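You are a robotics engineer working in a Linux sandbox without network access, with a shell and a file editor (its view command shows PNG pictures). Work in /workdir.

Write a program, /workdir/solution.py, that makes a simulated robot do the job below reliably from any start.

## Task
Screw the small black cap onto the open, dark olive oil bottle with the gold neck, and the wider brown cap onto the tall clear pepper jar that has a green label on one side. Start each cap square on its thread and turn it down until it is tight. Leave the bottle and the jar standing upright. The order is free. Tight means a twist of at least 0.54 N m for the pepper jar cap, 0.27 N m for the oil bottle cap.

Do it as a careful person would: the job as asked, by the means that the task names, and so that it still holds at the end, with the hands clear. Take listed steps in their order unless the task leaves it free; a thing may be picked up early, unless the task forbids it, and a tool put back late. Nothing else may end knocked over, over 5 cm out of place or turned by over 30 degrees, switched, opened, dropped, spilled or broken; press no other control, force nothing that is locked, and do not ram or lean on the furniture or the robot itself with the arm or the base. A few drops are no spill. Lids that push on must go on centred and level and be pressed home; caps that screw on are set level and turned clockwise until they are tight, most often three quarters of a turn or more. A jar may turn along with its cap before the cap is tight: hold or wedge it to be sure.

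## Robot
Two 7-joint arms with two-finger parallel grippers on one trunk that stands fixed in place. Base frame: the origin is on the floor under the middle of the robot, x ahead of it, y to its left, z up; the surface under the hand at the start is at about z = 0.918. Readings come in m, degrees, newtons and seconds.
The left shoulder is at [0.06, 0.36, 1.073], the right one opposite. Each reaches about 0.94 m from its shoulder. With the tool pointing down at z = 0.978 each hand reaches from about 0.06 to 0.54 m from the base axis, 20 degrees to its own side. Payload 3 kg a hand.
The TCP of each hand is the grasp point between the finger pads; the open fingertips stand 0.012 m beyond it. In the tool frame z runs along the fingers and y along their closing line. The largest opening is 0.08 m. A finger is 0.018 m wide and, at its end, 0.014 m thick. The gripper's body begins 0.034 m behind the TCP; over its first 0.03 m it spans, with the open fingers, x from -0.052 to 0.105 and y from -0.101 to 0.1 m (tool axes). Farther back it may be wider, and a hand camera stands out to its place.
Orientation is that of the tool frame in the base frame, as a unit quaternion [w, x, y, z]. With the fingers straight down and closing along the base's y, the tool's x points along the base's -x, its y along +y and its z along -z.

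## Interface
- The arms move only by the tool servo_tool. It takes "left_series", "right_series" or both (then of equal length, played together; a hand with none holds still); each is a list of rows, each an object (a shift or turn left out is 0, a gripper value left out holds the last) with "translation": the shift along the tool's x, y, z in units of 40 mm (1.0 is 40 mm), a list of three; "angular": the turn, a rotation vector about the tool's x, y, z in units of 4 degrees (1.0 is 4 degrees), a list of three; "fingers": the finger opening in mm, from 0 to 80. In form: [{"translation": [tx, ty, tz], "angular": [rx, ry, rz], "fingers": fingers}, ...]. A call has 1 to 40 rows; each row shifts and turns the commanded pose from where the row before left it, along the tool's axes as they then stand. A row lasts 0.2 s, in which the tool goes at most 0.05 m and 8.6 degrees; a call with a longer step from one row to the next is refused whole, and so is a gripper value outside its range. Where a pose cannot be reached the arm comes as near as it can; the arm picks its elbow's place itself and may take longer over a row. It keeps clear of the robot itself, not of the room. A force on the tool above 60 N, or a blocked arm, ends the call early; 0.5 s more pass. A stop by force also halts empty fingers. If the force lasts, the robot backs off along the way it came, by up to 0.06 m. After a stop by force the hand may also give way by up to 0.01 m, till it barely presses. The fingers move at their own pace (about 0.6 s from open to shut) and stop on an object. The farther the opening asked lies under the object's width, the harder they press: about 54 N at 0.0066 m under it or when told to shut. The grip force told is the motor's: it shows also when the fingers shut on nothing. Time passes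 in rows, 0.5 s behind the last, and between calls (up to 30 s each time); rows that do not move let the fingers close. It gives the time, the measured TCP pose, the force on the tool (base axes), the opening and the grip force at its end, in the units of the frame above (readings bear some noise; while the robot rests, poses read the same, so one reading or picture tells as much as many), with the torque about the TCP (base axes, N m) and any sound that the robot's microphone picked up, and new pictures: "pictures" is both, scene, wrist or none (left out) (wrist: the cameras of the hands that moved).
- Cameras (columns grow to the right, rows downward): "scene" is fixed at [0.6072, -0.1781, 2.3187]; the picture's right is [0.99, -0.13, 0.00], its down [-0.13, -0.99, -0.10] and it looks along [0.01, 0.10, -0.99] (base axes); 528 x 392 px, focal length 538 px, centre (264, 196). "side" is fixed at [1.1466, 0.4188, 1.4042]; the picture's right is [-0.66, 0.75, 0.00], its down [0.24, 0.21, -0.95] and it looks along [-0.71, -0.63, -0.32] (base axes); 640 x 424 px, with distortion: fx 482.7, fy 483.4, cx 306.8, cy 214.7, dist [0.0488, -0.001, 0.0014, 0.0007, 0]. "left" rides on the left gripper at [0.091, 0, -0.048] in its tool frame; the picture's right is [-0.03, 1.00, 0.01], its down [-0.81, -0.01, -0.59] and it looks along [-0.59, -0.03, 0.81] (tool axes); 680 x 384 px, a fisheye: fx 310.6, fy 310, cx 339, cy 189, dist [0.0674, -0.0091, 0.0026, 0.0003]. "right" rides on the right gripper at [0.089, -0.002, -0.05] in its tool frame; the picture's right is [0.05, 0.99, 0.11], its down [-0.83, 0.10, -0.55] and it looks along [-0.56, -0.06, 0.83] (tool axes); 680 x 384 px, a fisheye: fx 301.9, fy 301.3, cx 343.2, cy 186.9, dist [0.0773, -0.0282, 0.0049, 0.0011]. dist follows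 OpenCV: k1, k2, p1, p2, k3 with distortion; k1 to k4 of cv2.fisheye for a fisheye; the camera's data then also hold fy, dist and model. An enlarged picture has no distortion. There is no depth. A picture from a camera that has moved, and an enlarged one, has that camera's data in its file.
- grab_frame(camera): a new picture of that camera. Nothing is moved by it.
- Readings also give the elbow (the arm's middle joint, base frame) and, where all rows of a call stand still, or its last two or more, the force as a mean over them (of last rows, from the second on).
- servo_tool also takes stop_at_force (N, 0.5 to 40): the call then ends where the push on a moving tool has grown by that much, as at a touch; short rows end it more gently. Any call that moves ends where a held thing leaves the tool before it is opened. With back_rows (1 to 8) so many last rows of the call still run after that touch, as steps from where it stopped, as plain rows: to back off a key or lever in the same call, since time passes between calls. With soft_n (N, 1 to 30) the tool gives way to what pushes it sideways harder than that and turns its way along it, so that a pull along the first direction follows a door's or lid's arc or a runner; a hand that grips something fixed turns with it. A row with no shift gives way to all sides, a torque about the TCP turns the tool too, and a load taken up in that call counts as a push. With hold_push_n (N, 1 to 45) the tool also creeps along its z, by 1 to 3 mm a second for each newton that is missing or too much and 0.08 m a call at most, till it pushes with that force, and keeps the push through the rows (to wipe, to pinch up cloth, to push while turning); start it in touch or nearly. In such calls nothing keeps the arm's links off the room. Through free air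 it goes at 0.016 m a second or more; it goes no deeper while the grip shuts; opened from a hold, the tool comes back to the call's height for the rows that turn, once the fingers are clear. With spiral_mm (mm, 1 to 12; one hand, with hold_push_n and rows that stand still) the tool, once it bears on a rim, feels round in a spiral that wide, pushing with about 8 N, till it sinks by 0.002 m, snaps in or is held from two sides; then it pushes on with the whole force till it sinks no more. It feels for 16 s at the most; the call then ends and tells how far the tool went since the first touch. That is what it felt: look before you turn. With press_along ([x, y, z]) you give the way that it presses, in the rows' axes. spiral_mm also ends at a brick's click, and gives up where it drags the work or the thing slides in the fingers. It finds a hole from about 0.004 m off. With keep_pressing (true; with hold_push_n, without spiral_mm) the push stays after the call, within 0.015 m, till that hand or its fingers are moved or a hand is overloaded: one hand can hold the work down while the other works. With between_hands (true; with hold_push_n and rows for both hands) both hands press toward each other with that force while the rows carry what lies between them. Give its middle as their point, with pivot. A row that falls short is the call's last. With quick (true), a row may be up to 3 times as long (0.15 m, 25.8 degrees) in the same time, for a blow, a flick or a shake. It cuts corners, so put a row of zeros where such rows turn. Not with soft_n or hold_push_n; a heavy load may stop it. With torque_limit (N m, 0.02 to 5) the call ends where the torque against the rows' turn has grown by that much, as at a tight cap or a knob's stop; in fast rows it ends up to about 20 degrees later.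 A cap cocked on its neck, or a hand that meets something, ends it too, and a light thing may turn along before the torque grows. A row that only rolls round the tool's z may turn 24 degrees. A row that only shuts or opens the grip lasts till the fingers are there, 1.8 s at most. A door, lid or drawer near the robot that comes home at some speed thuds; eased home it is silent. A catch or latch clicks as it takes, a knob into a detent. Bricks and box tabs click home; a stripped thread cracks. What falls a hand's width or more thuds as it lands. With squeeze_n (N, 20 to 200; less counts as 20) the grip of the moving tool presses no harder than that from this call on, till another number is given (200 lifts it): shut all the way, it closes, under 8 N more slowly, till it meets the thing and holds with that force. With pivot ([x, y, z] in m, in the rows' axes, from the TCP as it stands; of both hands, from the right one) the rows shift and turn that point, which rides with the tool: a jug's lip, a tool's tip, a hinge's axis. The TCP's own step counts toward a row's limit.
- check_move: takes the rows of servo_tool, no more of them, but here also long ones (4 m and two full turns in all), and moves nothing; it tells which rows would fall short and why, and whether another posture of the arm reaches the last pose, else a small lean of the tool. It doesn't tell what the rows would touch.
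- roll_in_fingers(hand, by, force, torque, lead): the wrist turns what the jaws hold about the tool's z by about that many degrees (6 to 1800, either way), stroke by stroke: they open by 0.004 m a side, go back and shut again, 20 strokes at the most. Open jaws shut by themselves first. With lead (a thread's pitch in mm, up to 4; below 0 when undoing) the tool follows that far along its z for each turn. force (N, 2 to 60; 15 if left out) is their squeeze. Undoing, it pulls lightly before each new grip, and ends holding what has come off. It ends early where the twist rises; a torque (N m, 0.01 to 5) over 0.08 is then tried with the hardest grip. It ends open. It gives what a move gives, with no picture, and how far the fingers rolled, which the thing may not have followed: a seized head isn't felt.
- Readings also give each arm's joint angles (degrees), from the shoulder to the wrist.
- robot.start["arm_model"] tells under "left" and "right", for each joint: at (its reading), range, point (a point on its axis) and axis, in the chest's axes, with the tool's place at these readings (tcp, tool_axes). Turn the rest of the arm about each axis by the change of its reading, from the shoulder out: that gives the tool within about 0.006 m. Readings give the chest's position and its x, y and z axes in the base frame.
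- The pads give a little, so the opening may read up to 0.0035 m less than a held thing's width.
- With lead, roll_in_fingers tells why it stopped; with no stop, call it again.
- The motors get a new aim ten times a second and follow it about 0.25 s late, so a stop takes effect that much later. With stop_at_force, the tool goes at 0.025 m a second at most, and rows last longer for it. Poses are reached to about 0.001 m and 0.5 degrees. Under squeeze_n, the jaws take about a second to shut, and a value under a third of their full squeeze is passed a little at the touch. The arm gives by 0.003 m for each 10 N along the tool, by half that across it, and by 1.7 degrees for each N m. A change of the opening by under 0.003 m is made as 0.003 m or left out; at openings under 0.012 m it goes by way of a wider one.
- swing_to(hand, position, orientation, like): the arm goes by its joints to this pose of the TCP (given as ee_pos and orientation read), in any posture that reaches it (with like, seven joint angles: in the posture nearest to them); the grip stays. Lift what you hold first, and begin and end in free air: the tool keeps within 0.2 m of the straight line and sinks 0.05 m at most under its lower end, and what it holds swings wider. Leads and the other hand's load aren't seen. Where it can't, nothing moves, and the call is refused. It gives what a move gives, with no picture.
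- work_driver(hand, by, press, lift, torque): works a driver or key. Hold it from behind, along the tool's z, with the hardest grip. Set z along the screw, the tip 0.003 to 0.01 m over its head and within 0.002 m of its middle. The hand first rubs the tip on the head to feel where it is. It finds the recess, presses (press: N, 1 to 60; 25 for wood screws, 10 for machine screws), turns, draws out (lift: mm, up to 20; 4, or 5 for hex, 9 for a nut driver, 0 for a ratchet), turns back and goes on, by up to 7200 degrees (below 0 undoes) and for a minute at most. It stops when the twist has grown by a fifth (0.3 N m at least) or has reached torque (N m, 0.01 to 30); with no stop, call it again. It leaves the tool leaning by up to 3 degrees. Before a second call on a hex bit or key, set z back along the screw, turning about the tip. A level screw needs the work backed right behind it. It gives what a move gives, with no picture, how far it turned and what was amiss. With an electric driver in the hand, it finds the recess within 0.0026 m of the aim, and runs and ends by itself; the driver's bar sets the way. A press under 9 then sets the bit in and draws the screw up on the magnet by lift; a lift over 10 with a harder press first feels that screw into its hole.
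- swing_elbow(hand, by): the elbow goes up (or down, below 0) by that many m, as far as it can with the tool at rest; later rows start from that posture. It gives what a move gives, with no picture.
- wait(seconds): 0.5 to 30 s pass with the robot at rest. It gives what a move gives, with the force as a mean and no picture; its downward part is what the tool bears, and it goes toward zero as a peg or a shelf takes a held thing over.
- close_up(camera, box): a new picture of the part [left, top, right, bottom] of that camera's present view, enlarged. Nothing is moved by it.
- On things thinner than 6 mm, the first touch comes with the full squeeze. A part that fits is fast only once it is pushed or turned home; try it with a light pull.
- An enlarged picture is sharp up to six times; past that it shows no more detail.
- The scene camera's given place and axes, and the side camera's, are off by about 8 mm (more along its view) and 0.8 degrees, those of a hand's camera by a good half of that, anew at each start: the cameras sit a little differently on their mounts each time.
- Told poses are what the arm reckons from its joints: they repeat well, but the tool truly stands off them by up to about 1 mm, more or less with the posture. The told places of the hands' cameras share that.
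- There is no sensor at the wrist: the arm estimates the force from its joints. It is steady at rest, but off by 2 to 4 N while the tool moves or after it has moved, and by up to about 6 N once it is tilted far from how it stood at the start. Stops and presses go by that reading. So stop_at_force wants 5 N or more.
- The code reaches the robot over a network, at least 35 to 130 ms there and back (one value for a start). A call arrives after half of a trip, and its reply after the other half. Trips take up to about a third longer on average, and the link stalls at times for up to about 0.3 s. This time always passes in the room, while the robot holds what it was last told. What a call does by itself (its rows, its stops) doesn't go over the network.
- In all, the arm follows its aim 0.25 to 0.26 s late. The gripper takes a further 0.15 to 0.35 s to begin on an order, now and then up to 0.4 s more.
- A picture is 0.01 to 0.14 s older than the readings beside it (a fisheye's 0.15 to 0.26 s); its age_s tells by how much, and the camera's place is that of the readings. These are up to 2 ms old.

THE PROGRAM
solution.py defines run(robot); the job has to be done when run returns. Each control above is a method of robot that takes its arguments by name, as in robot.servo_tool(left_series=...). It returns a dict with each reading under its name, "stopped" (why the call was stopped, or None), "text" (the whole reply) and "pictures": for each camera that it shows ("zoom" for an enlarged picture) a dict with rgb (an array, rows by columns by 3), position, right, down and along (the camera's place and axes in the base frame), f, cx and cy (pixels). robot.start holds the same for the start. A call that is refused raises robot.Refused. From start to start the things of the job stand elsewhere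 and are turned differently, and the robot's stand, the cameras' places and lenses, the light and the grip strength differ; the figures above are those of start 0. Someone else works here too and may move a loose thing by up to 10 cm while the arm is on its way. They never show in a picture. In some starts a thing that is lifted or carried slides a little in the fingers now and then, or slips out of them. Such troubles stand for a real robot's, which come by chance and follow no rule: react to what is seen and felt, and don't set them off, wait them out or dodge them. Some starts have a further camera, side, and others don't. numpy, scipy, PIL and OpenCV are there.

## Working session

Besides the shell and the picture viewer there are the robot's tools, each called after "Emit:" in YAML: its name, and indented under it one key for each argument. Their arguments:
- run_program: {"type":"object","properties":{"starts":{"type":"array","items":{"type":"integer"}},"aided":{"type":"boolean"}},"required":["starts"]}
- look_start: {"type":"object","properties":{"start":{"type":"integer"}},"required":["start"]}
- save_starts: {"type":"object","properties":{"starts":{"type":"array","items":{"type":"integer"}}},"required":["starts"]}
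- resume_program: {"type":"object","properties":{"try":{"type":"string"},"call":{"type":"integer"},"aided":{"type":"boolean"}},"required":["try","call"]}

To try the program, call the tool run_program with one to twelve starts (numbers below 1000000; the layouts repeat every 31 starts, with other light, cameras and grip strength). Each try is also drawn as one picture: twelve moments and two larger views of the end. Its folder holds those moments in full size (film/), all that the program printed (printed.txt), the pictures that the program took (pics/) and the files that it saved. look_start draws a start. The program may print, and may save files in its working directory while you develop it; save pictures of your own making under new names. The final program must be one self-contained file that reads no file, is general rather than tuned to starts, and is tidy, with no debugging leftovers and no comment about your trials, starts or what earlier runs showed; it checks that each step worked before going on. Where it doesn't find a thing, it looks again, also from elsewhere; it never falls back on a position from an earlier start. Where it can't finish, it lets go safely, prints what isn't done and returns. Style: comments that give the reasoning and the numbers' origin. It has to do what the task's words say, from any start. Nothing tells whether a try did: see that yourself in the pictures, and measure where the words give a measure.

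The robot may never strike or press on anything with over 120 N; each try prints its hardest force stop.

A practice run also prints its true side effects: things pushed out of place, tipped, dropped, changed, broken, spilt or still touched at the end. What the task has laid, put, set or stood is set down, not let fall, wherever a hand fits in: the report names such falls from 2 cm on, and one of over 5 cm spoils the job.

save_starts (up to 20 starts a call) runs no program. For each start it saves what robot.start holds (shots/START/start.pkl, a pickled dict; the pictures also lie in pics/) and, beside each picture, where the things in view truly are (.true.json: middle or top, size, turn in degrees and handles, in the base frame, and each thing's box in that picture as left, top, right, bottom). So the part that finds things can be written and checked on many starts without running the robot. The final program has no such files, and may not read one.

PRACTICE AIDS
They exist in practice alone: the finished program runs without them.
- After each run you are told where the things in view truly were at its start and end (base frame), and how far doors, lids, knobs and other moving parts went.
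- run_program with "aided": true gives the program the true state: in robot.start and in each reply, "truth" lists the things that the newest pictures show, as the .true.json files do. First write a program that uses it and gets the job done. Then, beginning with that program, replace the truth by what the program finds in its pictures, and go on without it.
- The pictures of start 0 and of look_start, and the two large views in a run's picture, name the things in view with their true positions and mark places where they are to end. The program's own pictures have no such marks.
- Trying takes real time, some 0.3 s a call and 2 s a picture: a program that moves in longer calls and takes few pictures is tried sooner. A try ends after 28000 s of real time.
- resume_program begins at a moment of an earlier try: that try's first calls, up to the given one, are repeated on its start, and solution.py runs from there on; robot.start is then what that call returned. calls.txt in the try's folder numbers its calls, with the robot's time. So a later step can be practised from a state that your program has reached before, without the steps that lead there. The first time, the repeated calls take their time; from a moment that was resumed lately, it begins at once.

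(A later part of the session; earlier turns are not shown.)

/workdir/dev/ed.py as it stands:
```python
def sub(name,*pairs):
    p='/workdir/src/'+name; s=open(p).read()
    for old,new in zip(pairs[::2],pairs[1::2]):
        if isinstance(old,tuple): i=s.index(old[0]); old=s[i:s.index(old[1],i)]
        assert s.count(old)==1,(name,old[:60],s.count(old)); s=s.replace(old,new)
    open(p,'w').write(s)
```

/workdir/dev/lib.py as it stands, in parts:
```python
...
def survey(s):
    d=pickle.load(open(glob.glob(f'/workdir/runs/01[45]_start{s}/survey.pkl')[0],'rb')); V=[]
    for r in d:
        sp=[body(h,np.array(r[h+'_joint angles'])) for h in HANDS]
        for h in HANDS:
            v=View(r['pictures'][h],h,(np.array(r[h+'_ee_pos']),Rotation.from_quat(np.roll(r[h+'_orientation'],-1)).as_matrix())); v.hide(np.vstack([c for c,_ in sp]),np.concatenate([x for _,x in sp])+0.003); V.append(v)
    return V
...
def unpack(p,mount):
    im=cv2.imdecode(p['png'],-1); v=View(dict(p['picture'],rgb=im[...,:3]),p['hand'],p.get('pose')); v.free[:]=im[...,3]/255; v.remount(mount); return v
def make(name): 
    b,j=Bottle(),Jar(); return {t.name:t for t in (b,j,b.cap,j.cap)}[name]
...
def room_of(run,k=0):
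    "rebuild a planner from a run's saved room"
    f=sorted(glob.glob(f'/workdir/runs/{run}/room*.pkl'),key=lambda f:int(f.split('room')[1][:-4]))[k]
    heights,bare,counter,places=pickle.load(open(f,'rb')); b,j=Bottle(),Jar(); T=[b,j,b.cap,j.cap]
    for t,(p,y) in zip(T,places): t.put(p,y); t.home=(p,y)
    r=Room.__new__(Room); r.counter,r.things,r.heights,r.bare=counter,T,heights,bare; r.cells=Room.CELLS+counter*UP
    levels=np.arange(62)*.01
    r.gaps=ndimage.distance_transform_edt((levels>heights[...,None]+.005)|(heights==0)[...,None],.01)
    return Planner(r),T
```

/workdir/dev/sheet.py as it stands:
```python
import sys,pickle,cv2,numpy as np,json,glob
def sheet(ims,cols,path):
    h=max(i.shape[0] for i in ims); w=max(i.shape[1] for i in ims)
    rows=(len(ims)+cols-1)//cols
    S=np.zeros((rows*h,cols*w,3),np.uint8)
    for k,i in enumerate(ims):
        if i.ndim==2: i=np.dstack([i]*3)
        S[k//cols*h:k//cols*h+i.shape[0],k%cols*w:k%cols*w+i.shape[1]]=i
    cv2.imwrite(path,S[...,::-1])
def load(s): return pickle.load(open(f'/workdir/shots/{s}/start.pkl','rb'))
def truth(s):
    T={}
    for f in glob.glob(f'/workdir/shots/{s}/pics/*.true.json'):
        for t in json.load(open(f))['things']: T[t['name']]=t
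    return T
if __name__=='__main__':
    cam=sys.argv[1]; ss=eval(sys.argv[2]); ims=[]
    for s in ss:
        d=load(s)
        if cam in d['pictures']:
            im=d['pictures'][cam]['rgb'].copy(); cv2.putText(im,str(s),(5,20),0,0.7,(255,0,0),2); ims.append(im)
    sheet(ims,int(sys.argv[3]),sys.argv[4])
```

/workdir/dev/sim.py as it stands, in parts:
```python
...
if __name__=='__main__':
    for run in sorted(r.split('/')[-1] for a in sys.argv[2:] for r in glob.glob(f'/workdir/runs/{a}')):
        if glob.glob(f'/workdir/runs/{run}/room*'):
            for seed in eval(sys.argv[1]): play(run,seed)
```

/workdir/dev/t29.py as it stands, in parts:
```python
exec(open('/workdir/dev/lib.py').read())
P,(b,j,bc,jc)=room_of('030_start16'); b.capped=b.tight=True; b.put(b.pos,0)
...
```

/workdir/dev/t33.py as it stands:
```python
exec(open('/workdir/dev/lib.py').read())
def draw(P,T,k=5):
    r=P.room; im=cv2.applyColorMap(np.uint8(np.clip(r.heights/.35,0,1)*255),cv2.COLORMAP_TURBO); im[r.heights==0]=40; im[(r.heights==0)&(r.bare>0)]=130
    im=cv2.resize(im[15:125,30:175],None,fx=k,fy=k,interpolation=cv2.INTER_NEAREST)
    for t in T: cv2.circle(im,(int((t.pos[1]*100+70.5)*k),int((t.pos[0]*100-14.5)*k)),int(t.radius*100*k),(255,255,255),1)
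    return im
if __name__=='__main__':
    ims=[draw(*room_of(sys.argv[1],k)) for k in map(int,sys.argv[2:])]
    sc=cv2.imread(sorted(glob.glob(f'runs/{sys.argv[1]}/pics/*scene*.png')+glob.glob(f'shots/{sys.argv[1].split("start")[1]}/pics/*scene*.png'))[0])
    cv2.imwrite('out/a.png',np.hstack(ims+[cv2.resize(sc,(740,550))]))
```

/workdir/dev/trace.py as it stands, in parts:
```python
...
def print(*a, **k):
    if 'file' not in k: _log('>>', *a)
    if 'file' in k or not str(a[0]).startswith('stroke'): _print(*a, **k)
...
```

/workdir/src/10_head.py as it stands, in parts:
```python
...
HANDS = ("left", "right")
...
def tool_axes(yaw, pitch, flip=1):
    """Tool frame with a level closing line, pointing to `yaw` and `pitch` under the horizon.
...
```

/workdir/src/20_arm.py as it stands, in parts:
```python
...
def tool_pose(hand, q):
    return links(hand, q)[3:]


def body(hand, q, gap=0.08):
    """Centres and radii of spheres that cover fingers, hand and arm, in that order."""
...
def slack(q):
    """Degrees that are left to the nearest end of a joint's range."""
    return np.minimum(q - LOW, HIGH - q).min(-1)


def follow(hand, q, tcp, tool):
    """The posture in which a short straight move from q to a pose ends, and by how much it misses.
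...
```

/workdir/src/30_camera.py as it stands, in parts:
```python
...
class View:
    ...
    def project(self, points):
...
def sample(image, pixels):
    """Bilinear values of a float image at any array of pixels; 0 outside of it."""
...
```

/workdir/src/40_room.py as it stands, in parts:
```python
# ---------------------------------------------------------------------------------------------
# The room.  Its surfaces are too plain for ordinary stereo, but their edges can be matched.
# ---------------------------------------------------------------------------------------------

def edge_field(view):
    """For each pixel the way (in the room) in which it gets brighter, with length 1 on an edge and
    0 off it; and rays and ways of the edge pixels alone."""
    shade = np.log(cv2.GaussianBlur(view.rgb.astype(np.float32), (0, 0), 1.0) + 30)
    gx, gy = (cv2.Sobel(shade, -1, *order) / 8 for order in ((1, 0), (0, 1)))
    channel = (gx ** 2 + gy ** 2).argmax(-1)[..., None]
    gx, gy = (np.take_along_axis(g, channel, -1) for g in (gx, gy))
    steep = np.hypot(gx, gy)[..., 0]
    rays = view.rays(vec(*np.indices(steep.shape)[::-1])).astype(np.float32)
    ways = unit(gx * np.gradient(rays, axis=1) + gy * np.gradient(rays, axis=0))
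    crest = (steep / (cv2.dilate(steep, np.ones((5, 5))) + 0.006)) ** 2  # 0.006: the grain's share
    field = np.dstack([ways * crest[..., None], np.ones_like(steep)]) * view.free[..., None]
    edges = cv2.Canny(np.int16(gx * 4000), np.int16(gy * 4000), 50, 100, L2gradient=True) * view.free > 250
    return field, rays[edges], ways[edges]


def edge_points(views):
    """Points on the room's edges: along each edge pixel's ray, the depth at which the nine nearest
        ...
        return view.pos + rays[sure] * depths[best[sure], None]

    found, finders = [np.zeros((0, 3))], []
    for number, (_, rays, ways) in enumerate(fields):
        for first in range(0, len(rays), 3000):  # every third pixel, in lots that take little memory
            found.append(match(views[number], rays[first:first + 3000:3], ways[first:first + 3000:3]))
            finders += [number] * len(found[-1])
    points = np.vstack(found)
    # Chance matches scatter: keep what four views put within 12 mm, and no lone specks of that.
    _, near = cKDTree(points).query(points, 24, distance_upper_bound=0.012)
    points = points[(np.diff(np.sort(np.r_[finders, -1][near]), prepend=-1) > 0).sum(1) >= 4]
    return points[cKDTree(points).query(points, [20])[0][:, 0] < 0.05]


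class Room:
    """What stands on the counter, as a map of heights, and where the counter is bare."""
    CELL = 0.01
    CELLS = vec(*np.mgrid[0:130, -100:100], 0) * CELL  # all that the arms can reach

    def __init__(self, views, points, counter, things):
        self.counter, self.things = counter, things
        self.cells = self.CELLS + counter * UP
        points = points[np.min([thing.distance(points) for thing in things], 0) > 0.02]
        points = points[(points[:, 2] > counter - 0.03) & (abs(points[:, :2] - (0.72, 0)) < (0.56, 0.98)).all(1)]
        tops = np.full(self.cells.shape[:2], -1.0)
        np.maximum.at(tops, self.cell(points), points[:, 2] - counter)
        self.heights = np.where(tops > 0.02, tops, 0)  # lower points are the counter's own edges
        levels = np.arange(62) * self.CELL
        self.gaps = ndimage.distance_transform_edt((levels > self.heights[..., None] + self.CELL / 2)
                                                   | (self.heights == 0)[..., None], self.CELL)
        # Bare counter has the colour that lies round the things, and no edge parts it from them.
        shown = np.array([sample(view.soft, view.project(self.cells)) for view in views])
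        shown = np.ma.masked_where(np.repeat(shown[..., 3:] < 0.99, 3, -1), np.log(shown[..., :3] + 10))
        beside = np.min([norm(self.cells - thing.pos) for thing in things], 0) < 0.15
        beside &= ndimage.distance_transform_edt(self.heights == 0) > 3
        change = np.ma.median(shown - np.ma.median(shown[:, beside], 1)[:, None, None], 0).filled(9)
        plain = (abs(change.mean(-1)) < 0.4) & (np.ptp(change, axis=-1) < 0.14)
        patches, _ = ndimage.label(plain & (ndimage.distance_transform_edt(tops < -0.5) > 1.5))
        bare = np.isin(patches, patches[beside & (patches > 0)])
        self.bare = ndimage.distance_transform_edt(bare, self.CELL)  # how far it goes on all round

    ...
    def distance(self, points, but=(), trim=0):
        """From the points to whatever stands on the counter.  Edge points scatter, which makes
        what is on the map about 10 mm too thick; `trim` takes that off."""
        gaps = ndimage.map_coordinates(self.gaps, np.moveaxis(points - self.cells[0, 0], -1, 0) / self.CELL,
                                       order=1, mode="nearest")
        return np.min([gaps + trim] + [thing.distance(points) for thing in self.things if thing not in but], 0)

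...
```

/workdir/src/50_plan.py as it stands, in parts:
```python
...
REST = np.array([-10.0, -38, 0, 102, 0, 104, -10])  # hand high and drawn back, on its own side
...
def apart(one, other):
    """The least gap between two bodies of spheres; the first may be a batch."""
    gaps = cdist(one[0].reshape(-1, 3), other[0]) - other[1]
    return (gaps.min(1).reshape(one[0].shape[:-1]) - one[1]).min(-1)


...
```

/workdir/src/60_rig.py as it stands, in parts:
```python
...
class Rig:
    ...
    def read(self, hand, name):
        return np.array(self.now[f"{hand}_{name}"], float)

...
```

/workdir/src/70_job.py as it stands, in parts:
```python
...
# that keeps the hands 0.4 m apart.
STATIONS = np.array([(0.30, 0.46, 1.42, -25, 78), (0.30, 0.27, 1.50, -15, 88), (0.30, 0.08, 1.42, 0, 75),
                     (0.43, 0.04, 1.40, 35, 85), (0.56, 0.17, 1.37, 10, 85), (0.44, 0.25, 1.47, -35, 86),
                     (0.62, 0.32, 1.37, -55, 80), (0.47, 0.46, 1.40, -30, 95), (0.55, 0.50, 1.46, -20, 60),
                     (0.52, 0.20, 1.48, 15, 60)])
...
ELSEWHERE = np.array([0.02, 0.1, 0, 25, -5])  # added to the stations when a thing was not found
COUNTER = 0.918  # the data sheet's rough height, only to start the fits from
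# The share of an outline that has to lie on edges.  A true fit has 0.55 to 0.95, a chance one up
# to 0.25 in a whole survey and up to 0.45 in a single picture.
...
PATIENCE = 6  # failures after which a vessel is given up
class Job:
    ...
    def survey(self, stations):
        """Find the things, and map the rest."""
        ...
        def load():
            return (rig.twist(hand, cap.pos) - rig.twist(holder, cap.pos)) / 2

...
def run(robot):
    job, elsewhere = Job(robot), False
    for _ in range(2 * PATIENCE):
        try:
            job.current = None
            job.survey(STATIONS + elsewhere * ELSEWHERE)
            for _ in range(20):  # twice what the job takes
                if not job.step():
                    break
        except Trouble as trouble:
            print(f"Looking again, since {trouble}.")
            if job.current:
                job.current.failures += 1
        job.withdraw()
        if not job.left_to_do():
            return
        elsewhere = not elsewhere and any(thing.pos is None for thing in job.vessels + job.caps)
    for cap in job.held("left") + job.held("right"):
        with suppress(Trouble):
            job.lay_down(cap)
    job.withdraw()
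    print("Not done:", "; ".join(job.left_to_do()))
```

View /workdir/out/a.png

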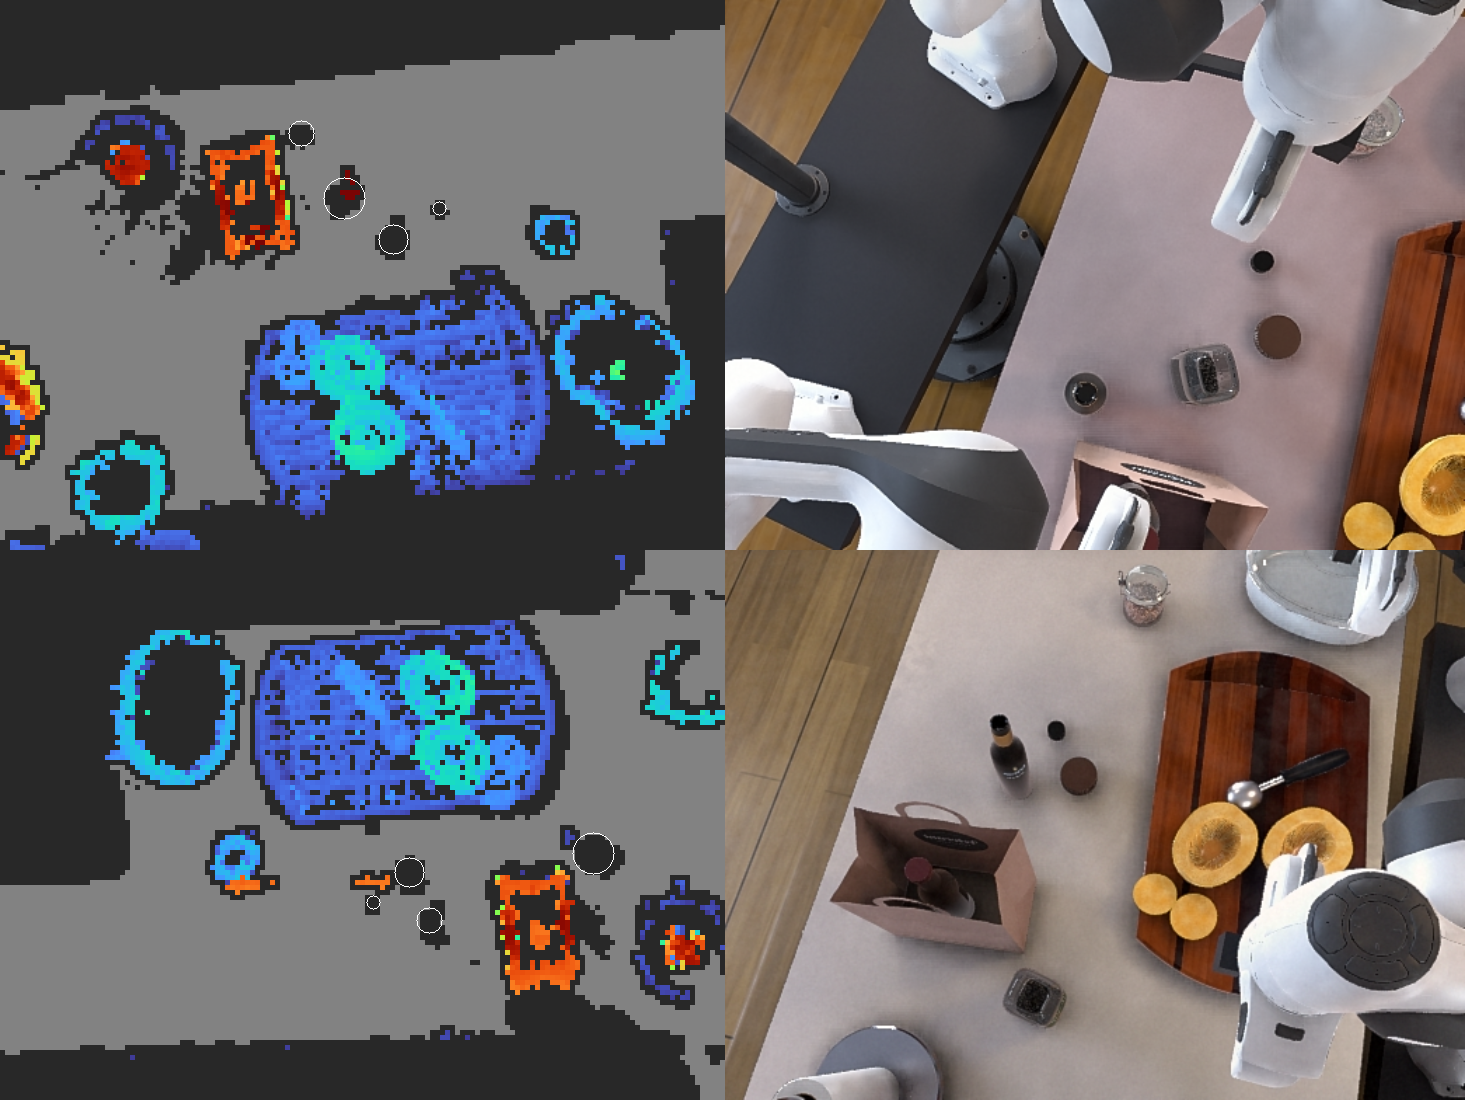

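```bash
cd /workdir && export OMP_NUM_THREADS=1 OPENBLAS_NUM_THREADS=1 && mkdir -p out/pts && cat >> dev/lib.py <<'E'

def survey_k(run,k):
    f=sorted(glob.glob(f'/workdir/runs/{run}/survey*.pkl'),key=lambda f:int(f.split('survey')[1][:-4]))[k]
    d=pickle.load(open(f,'rb')); return [unpack(p,d['mounts'][p['hand']]) for p in d['views']]
E
cat > dev/cache.py <<'E'
exec(open('/workdir/dev/lib.py').read())
import os
for run in sorted(r.split('/')[-1] for a in sys.argv[1:] for r in glob.glob(f'/workdir/runs/{a}')):
    for k in range(min(2,len(glob.glob(f'/workdir/runs/{run}/room*.pkl')))):
        f=f'/workdir/out/pts/{run}.{k}.npy'
        if not os.path.exists(f): np.save(f,edge_points(survey_k(run,k)))
E
python dev/cache.py '024*' '030*' & python dev/cache.py '025*'; wait; ls out/pts | wc -l
cat > dev/t34.py <<'E'
exec(open('/workdir/dev/lib.py').read())
def stats(V,pts):
    seen=plain=0
    for v in V:
        shade=np.log(cv2.GaussianBlur(v.rgb.astype(np.float32),(0,0),1.0)+30)
        k=np.ones((7,7)); rough=(cv2.dilate(shade,k)-cv2.erode(shade,k)).max(-1)
        s=sample(np.dstack([v.free,np.float32(rough<.08)*v.free]),v.project(pts)); seen=seen+s[:,0]; plain=plain+s[:,1]
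    return seen,plain
ims=[]
for a in sys.argv[1:]:
    run,k=a.split('.'); V=survey_k(run,int(k)); pts=np.load(f'out/pts/{a}.npy'); c=room_of(run,int(k))[0].room.counter; pts=pts[pts[:,2]>c+.14]
    seen,plain=stats(V,pts); r=plain/seen; im=np.full((440,750,3),40,np.uint8); col=cv2.applyColorMap(np.uint8(np.clip(r/.6,0,1)*255)[:,None],cv2.COLORMAP_TURBO)[:,0]
    for i in np.argsort(-r): cv2.circle(im,(int(pts[i,1]*400+375),int(pts[i,0]*400-60)),1,col[i].tolist(),-1)
    cv2.putText(im,a,(5,20),0,.6,(255,255,255),1); ims.append(im)
cv2.imwrite('out/a.png',np.vstack([np.hstack(ims[i:i+2]) for i in range(0,len(ims),2)]))
E
python dev/t34.py 030_start16.0 030_start18.0 025_start10.1 030_start20.1
```

```text
39
```

View /workdir/out/a.png

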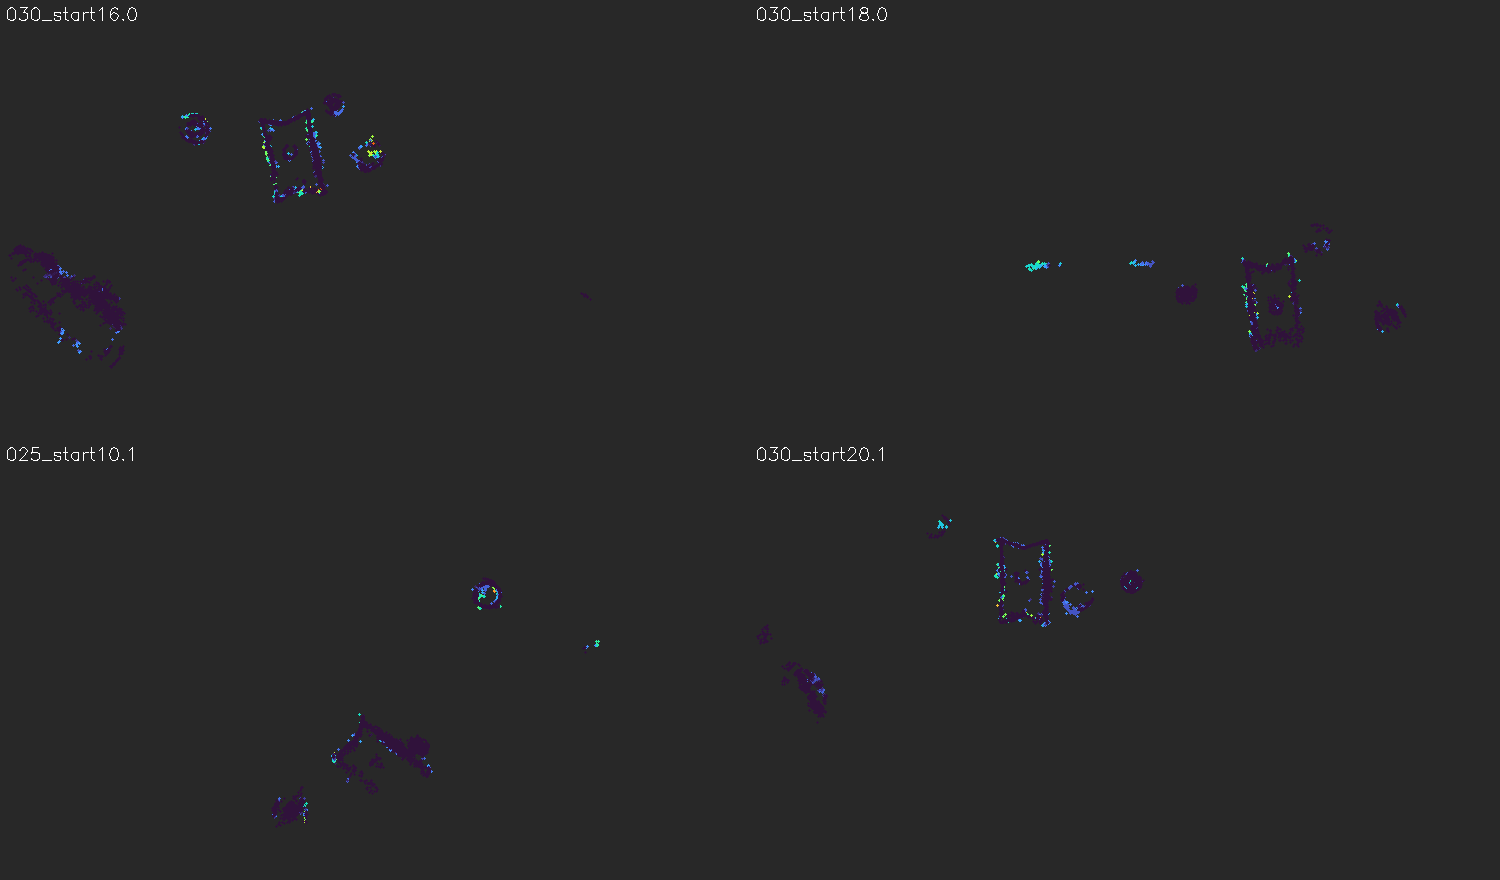

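```bash
cd /workdir && export OMP_NUM_THREADS=1 OPENBLAS_NUM_THREADS=1 && python - <<'E'
exec(open('/workdir/dev/ed.py').read())
sub('40_room.py',('    # Chance matches scatter','class Room'),'''    # Chance matches scatter: keep what four views put within 12 mm.
    _, near = cKDTree(points).query(points, 24, distance_upper_bound=0.012)
    return points[(np.diff(np.sort(np.r_[finders, -1][near]), prepend=-1) > 0).sum(1) >= 4]


def solid(points, views):
    """The points without the ghosts that parallel lines make.  No view may show a plain patch where
    a high point is; a low one may be hidden behind something plain in some.  Lone specks go too."""
    seen = plain = 0
    for view in views:
        rough = cv2.morphologyEx(shading(view), cv2.MORPH_GRADIENT, np.ones((7, 7))).max(-1)
        shown = sample(np.dstack([view.free, view.free * (rough < 0.08)]), view.project(points))
        seen, plain = seen + shown[:, 0], plain + shown[:, 1]
    points = points[plain < 0.5 + seen * np.interp(points[:, 2] - COUNTER, (0.13, 0.24), (0.3, 0))]
    return points[cKDTree(points).query(points, [20])[0][:, 0] < 0.05]


''','''def edge_field(view):''','''def shading(view):
    return np.log(cv2.GaussianBlur(view.rgb.astype(np.float32), (0, 0), 1.0) + 30)


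def edge_field(view):''','''    shade = np.log(cv2.GaussianBlur(view.rgb.astype(np.float32), (0, 0), 1.0) + 30)
    gx, gy = (cv2.Sobel(shade, -1''','''    gx, gy = (cv2.Sobel(shading(view), -1''','''        points = points[np.min([thing.distance(points) for thing in things], 0) > 0.02]
''','''        points = solid(points[np.min([thing.distance(points) for thing in things], 0) > 0.02], views)
''','''# ---------------------------------------------------------------------------------------------

def shading''','''# ---------------------------------------------------------------------------------------------

COUNTER = 0.918  # its rough height from the data sheet; the true one is measured


def shading''')
sub('70_job.py','''COUNTER = 0.918  # the data sheet's rough height, only to start the fits from
''','')
E
cat > dev/rooms.py <<'E'
exec(open('/workdir/dev/lib.py').read())
import os; os.makedirs('out/rooms',exist_ok=True)
for f in sorted(glob.glob('out/pts/*.npy')):
    a=f.split('/')[-1][:-4]; run,k=a.split('.')
    if os.path.exists(f'out/rooms/{a}.pkl') and len(sys.argv)<2: continue
    P,T=room_of(run,int(k))
    r=Room(survey_k(run,int(k)),np.load(f),P.room.counter,T); pickle.dump((r.heights,r.bare,r.counter,[(t.pos,t.yaw) for t in T]),open(f'out/rooms/{a}.pkl','wb'))
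E
sed -i "s#    f=sorted(glob.glob(f'/workdir/runs/{run}/room\*.pkl'),key=lambda f:int(f.split('room')\[1\]\[:-4\]))\[k\]#    f=f'/workdir/out/rooms/{run}.pkl' if '.' in run else sorted(glob.glob(f'/workdir/runs/{run}/room*.pkl'),key=lambda f:int(f.split('room')[1][:-4]))[k]#" dev/lib.py; python dev/rooms.py all
cat > dev/maps.py <<'E'
__name__='x'; exec(open('/workdir/dev/t33.py').read())
ims=[]
for f in sorted(g for a in sys.argv[1:] for g in glob.glob(f'out/rooms/{a}.pkl')):
    a=f.split('/')[-1][:-4]; im=draw(*room_of(a),2); cv2.putText(im,a,(5,12),0,.4,(255,255,255),1); ims.append(im)
ims+=[ims[0]*0]*(-len(ims)%6); cv2.imwrite('out/a.png',np.vstack([np.hstack(ims[i:i+6]) for i in range(0,len(ims),6)]))
E
python dev/maps.py '*'
```

```text
(no output)
```

View /workdir/out/a.png

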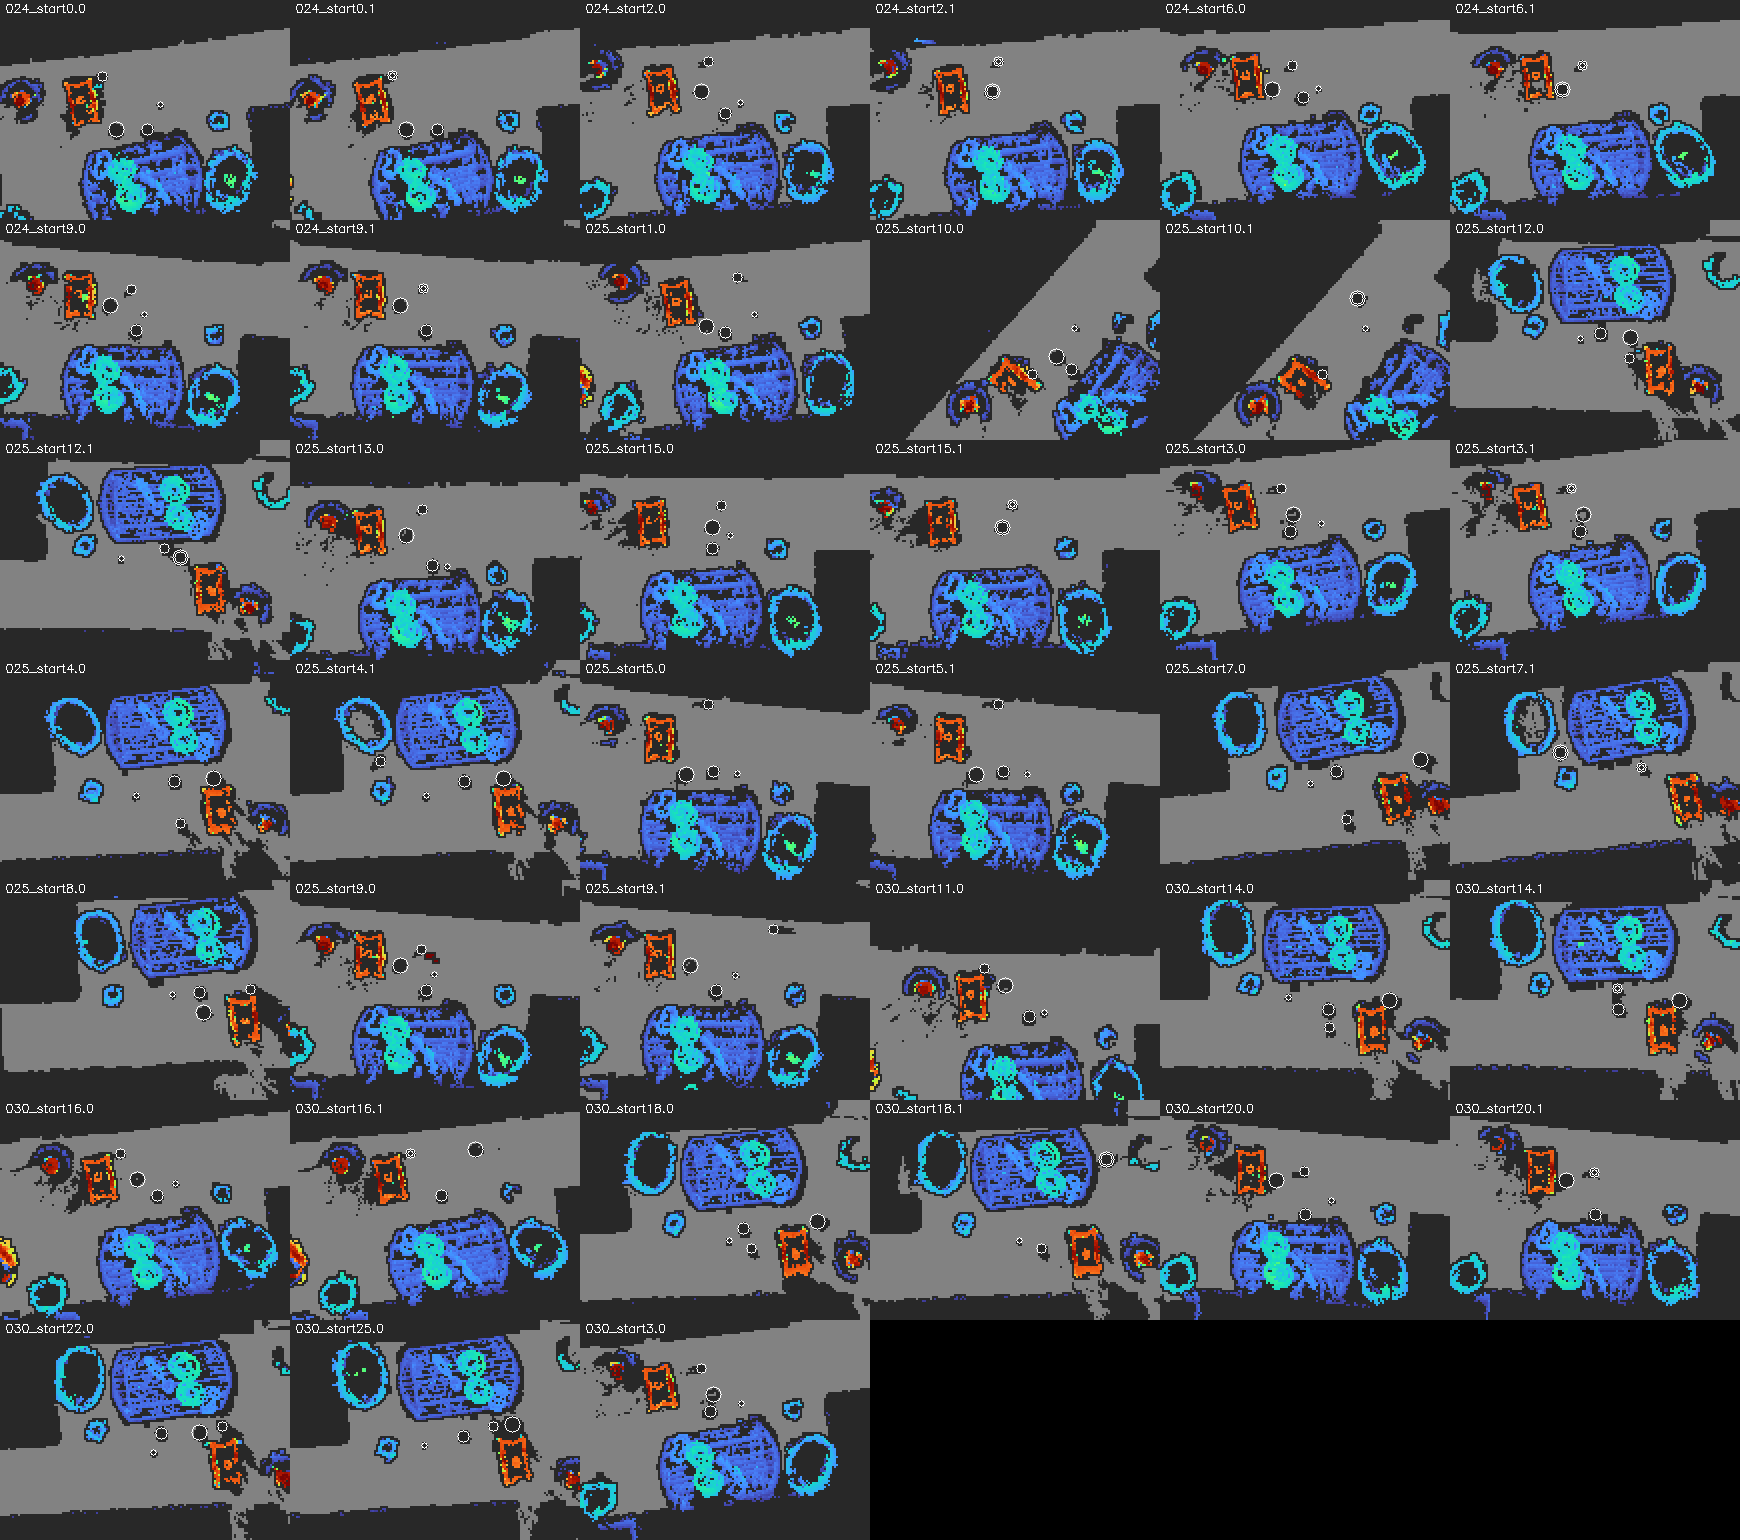

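```bash
cd /workdir && export OMP_NUM_THREADS=1 OPENBLAS_NUM_THREADS=1 && python - <<'E'
exec(open('/workdir/dev/ed.py').read())
sub('40_room.py','''        levels = np.arange(62)''','''        # A glass lid shows only its rim, so what a rim encloses is taken to be a dome.
        inside, rim = ndimage.distance_transform_edt(self.heights == 0, self.CELL, return_indices=True)
        enclosed = ndimage.binary_fill_holes(self.heights > 0.06) & (self.heights[tuple(rim)] < 0.12)
        self.heights = np.where(enclosed, self.heights[tuple(rim)] + inside / 2, self.heights)
        levels = np.arange(62)''')
sub('70_job.py',('STATIONS = np','# The share of an outline'),'''STATIONS = np.array([(0.44, 0.42, 1.42, 20, 90), (0.30, 0.45, 1.45, 35, 92), (0.30, 0.50, 1.42, -25, 78),
                     (0.30, 0.27, 1.50, -15, 88), (0.30, 0.08, 1.42, 0, 75), (0.43, 0.04, 1.40, 35, 85),
                     (0.56, 0.17, 1.37, 10, 85), (0.44, 0.25, 1.47, -35, 86), (0.62, 0.32, 1.37, -55, 80),
                     (0.47, 0.46, 1.40, -30, 95), (0.55, 0.50, 1.46, -20, 60), (0.52, 0.20, 1.48, 15, 60)])
RIGHT_ORDER = [6, 5, 4, 3, 2, 1, 0, 9, 8, 7, 11, 10]
ELSEWHERE = np.array([-0.03, 0.08, 0.01, 20, -4])  # a share of this is added to the stations of a later survey
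''',('    job, elsewhere = Job(robot), False','            for _ in range(20)'),'''    job = Job(robot)
    for elsewhere in np.resize((0, 0.3, 1), 2 * PATIENCE):
        try:
            job.current = None
            job.survey(STATIONS + elsewhere * ELSEWHERE)
''','''        elsewhere = not elsewhere and any(thing.pos is None for thing in job.vessels + job.caps)
''','')
E
cat > dev/t35.py <<'E'
exec(open('/workdir/dev/lib.py').read())
starts=[pickle.load(open(f,'rb')) for f in sorted(glob.glob('shots/*/start.pkl'))]
for e in (0,.3,1):
    st=STATIONS+e*ELSEWHERE; tours={'left':st,'right':st[RIGHT_ORDER]*(1,-1,1,-1,1)}
    q={h:np.array([REST]+([s[h+'_joint angles'] for s in starts] if e==0 else [])) for h in HANDS}; out=[]
    for n in range(len(st)):
        sl,ap,ms,low=99,9,0,9; P0={h:tool_pose(h,q[h]) for h in HANDS}
        for s in np.linspace(0,1,13)[1:]:
            for h in HANDS:
                p0,R0=P0[h]; R1=tool_axes(*tours[h][n,3:]); rv=Rotation.from_matrix(np.swapaxes(R0,1,2)@R1).as_rotvec()
                q[h],m=follow(h,q[h],p0+s*(tours[h][n,:3]-p0),R0@Rotation.from_rotvec(s*rv).as_matrix()); sl=min(sl,slack(q[h]).min()); ms=max(ms,m.max())
            ap=min(ap,*(apart(body('left',a),body('right',b)) for a,b in zip(q['left'],q['right'])))
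        out.append('%.0f/%.2f%s'%(sl,ap,'!'*int(ms>.001)))
    print(e,out,{h:q[h][0].round().tolist() for h in HANDS})
E
python dev/t35.py; python dev/rooms.py all; sed -i "s#    for run in sorted(r.split('/')\[-1\] for a in sys.argv\[2:\] for r in glob.glob(f'/workdir/runs/{a}')):#    for run in sorted(r.split('/')[-1][:-4] for a in sys.argv[2:] for r in glob.glob(f'/workdir/out/rooms/{a}.pkl')):#; s#        if glob.glob(f'/workdir/runs/{run}/room\*'):#        if 1:#" dev/sim.py; python -m cProfile -s tottime dev/sim.py '[0]' '030_start18.0' '025_start7.0' | head -24 | cut -c1-200
```

```text
0 ['39/0.13', '36/0.26', '39/0.26', '41/0.32', '40/0.32', '36/0.27', '37/0.28', '35/0.36', '34/0.43', '35/0.43', '36/0.40', '45/0.40'] {'left': [-53.0, -31.0, 48.0, 81.0, 16.0, 89.0, 16.0], 'right': [15.0, -15.0, -30.0, 83.0, 10.0, 85.0, -35.0]}
0.3 ['43/0.38', '41/0.29', '43/0.29', '42/0.36', '45/0.36', '40/0.29', '41/0.30', '38/0.39', '38/0.46', '38/0.47', '40/0.41', '48/0.41'] {'left': [-51.0, -32.0, 45.0, 84.0, 13.0, 89.0, 20.0], 'right': [16.0, -17.0, -31.0, 85.0, 7.0, 83.0, -30.0]}
1 ['51/0.43', '40/0.34', '43/0.34', '45/0.40', '45/0.43', '46/0.34', '48/0.34', '43/0.43', '44/0.47', '44/0.47', '45/0.43', '51/0.41'] {'left': [-52.0, -36.0, 40.0, 87.0, 9.0, 89.0, 26.0], 'right': [15.0, -21.0, -34.0, 88.0, -0.0, 77.0, -20.0]}
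025_start7.0 0  127s  o>(0.68 0.25) l3 c0.0; capo 0.6; tighto 2.3; o>(0.94 0.23) l3 cinfH; p>(0.68 0.27) l3 c0.0; capp 2.7; tightp 2.9; p>(0.64 0.60) l3 c0.0H
030_start18.0 0  104s  o>(0.71 0.20) l3 c0.0; capo 2.5; tighto 1.5; o>(0.89 0.15) l3 c0.0H; p>(0.77 0.02) l5 c0.0; capp 3.9; tightp 5.8; p>(0.76 0.50) l3 c0.0H
         135771963 function calls (135742059 primitive calls) in 231.474 seconds

   Ordered by: internal time

   ncalls  tottime  percall  cumtime  percall filename:lineno(function)
   370497   31.706    0.000   31.706    0.000 {method 'reduce' of 'numpy.ufunc' objects}
    61373   28.387    0.000   32.565    0.001 35_things.py:77(distance)
    22740   22.740    0.001   22.740    0.001 {built-in method scipy.spatial._distance_pybind.cdist_euclidean}
  1274081   15.140    0.000   46.612    0.000 numeric.py:1556(cross)
    23277   14.140    0.001   14.140    0.001 {built-in method scipy.ndimage._nd_image.geometric_transform}
   684258   13.807    0.000   42.167    0.000 10_head.py:66(turned)
  7781194   11.049    0.000   17.360    0.000 numeric.py:1420(normalize_axis_tuple)
    19219    8.240    0.000  136.484    0.007 50_plan.py:51(leeway)
  3890421    7.577    0.000   28.338    0.000 numeric.py:1482(moveaxis)
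    22704    6.850    0.000   51.175    0.002 50_plan.py:37(apart)
   855782    6.112    0.000    6.112    0.000 {built-in method numpy._core._multiarray_umath.c_einsum}
    42317    5.555    0.000   32.259    0.001 20_arm.py:45(body)
   604417    4.598    0.000    5.093    0.000 shape_base.py:380(stack)
   105939    4.336    0.000   60.919    0.001 20_arm.py:25(links)
    14899    3.369    0.000   46.367    0.003 20_arm.py:107(follow)
     3932    2.544    0.001   17.759    0.005 20_arm.py:65(postures)
    44697    2.463    0.000    3.128    0.000 _linalg.py:382(solve)
```

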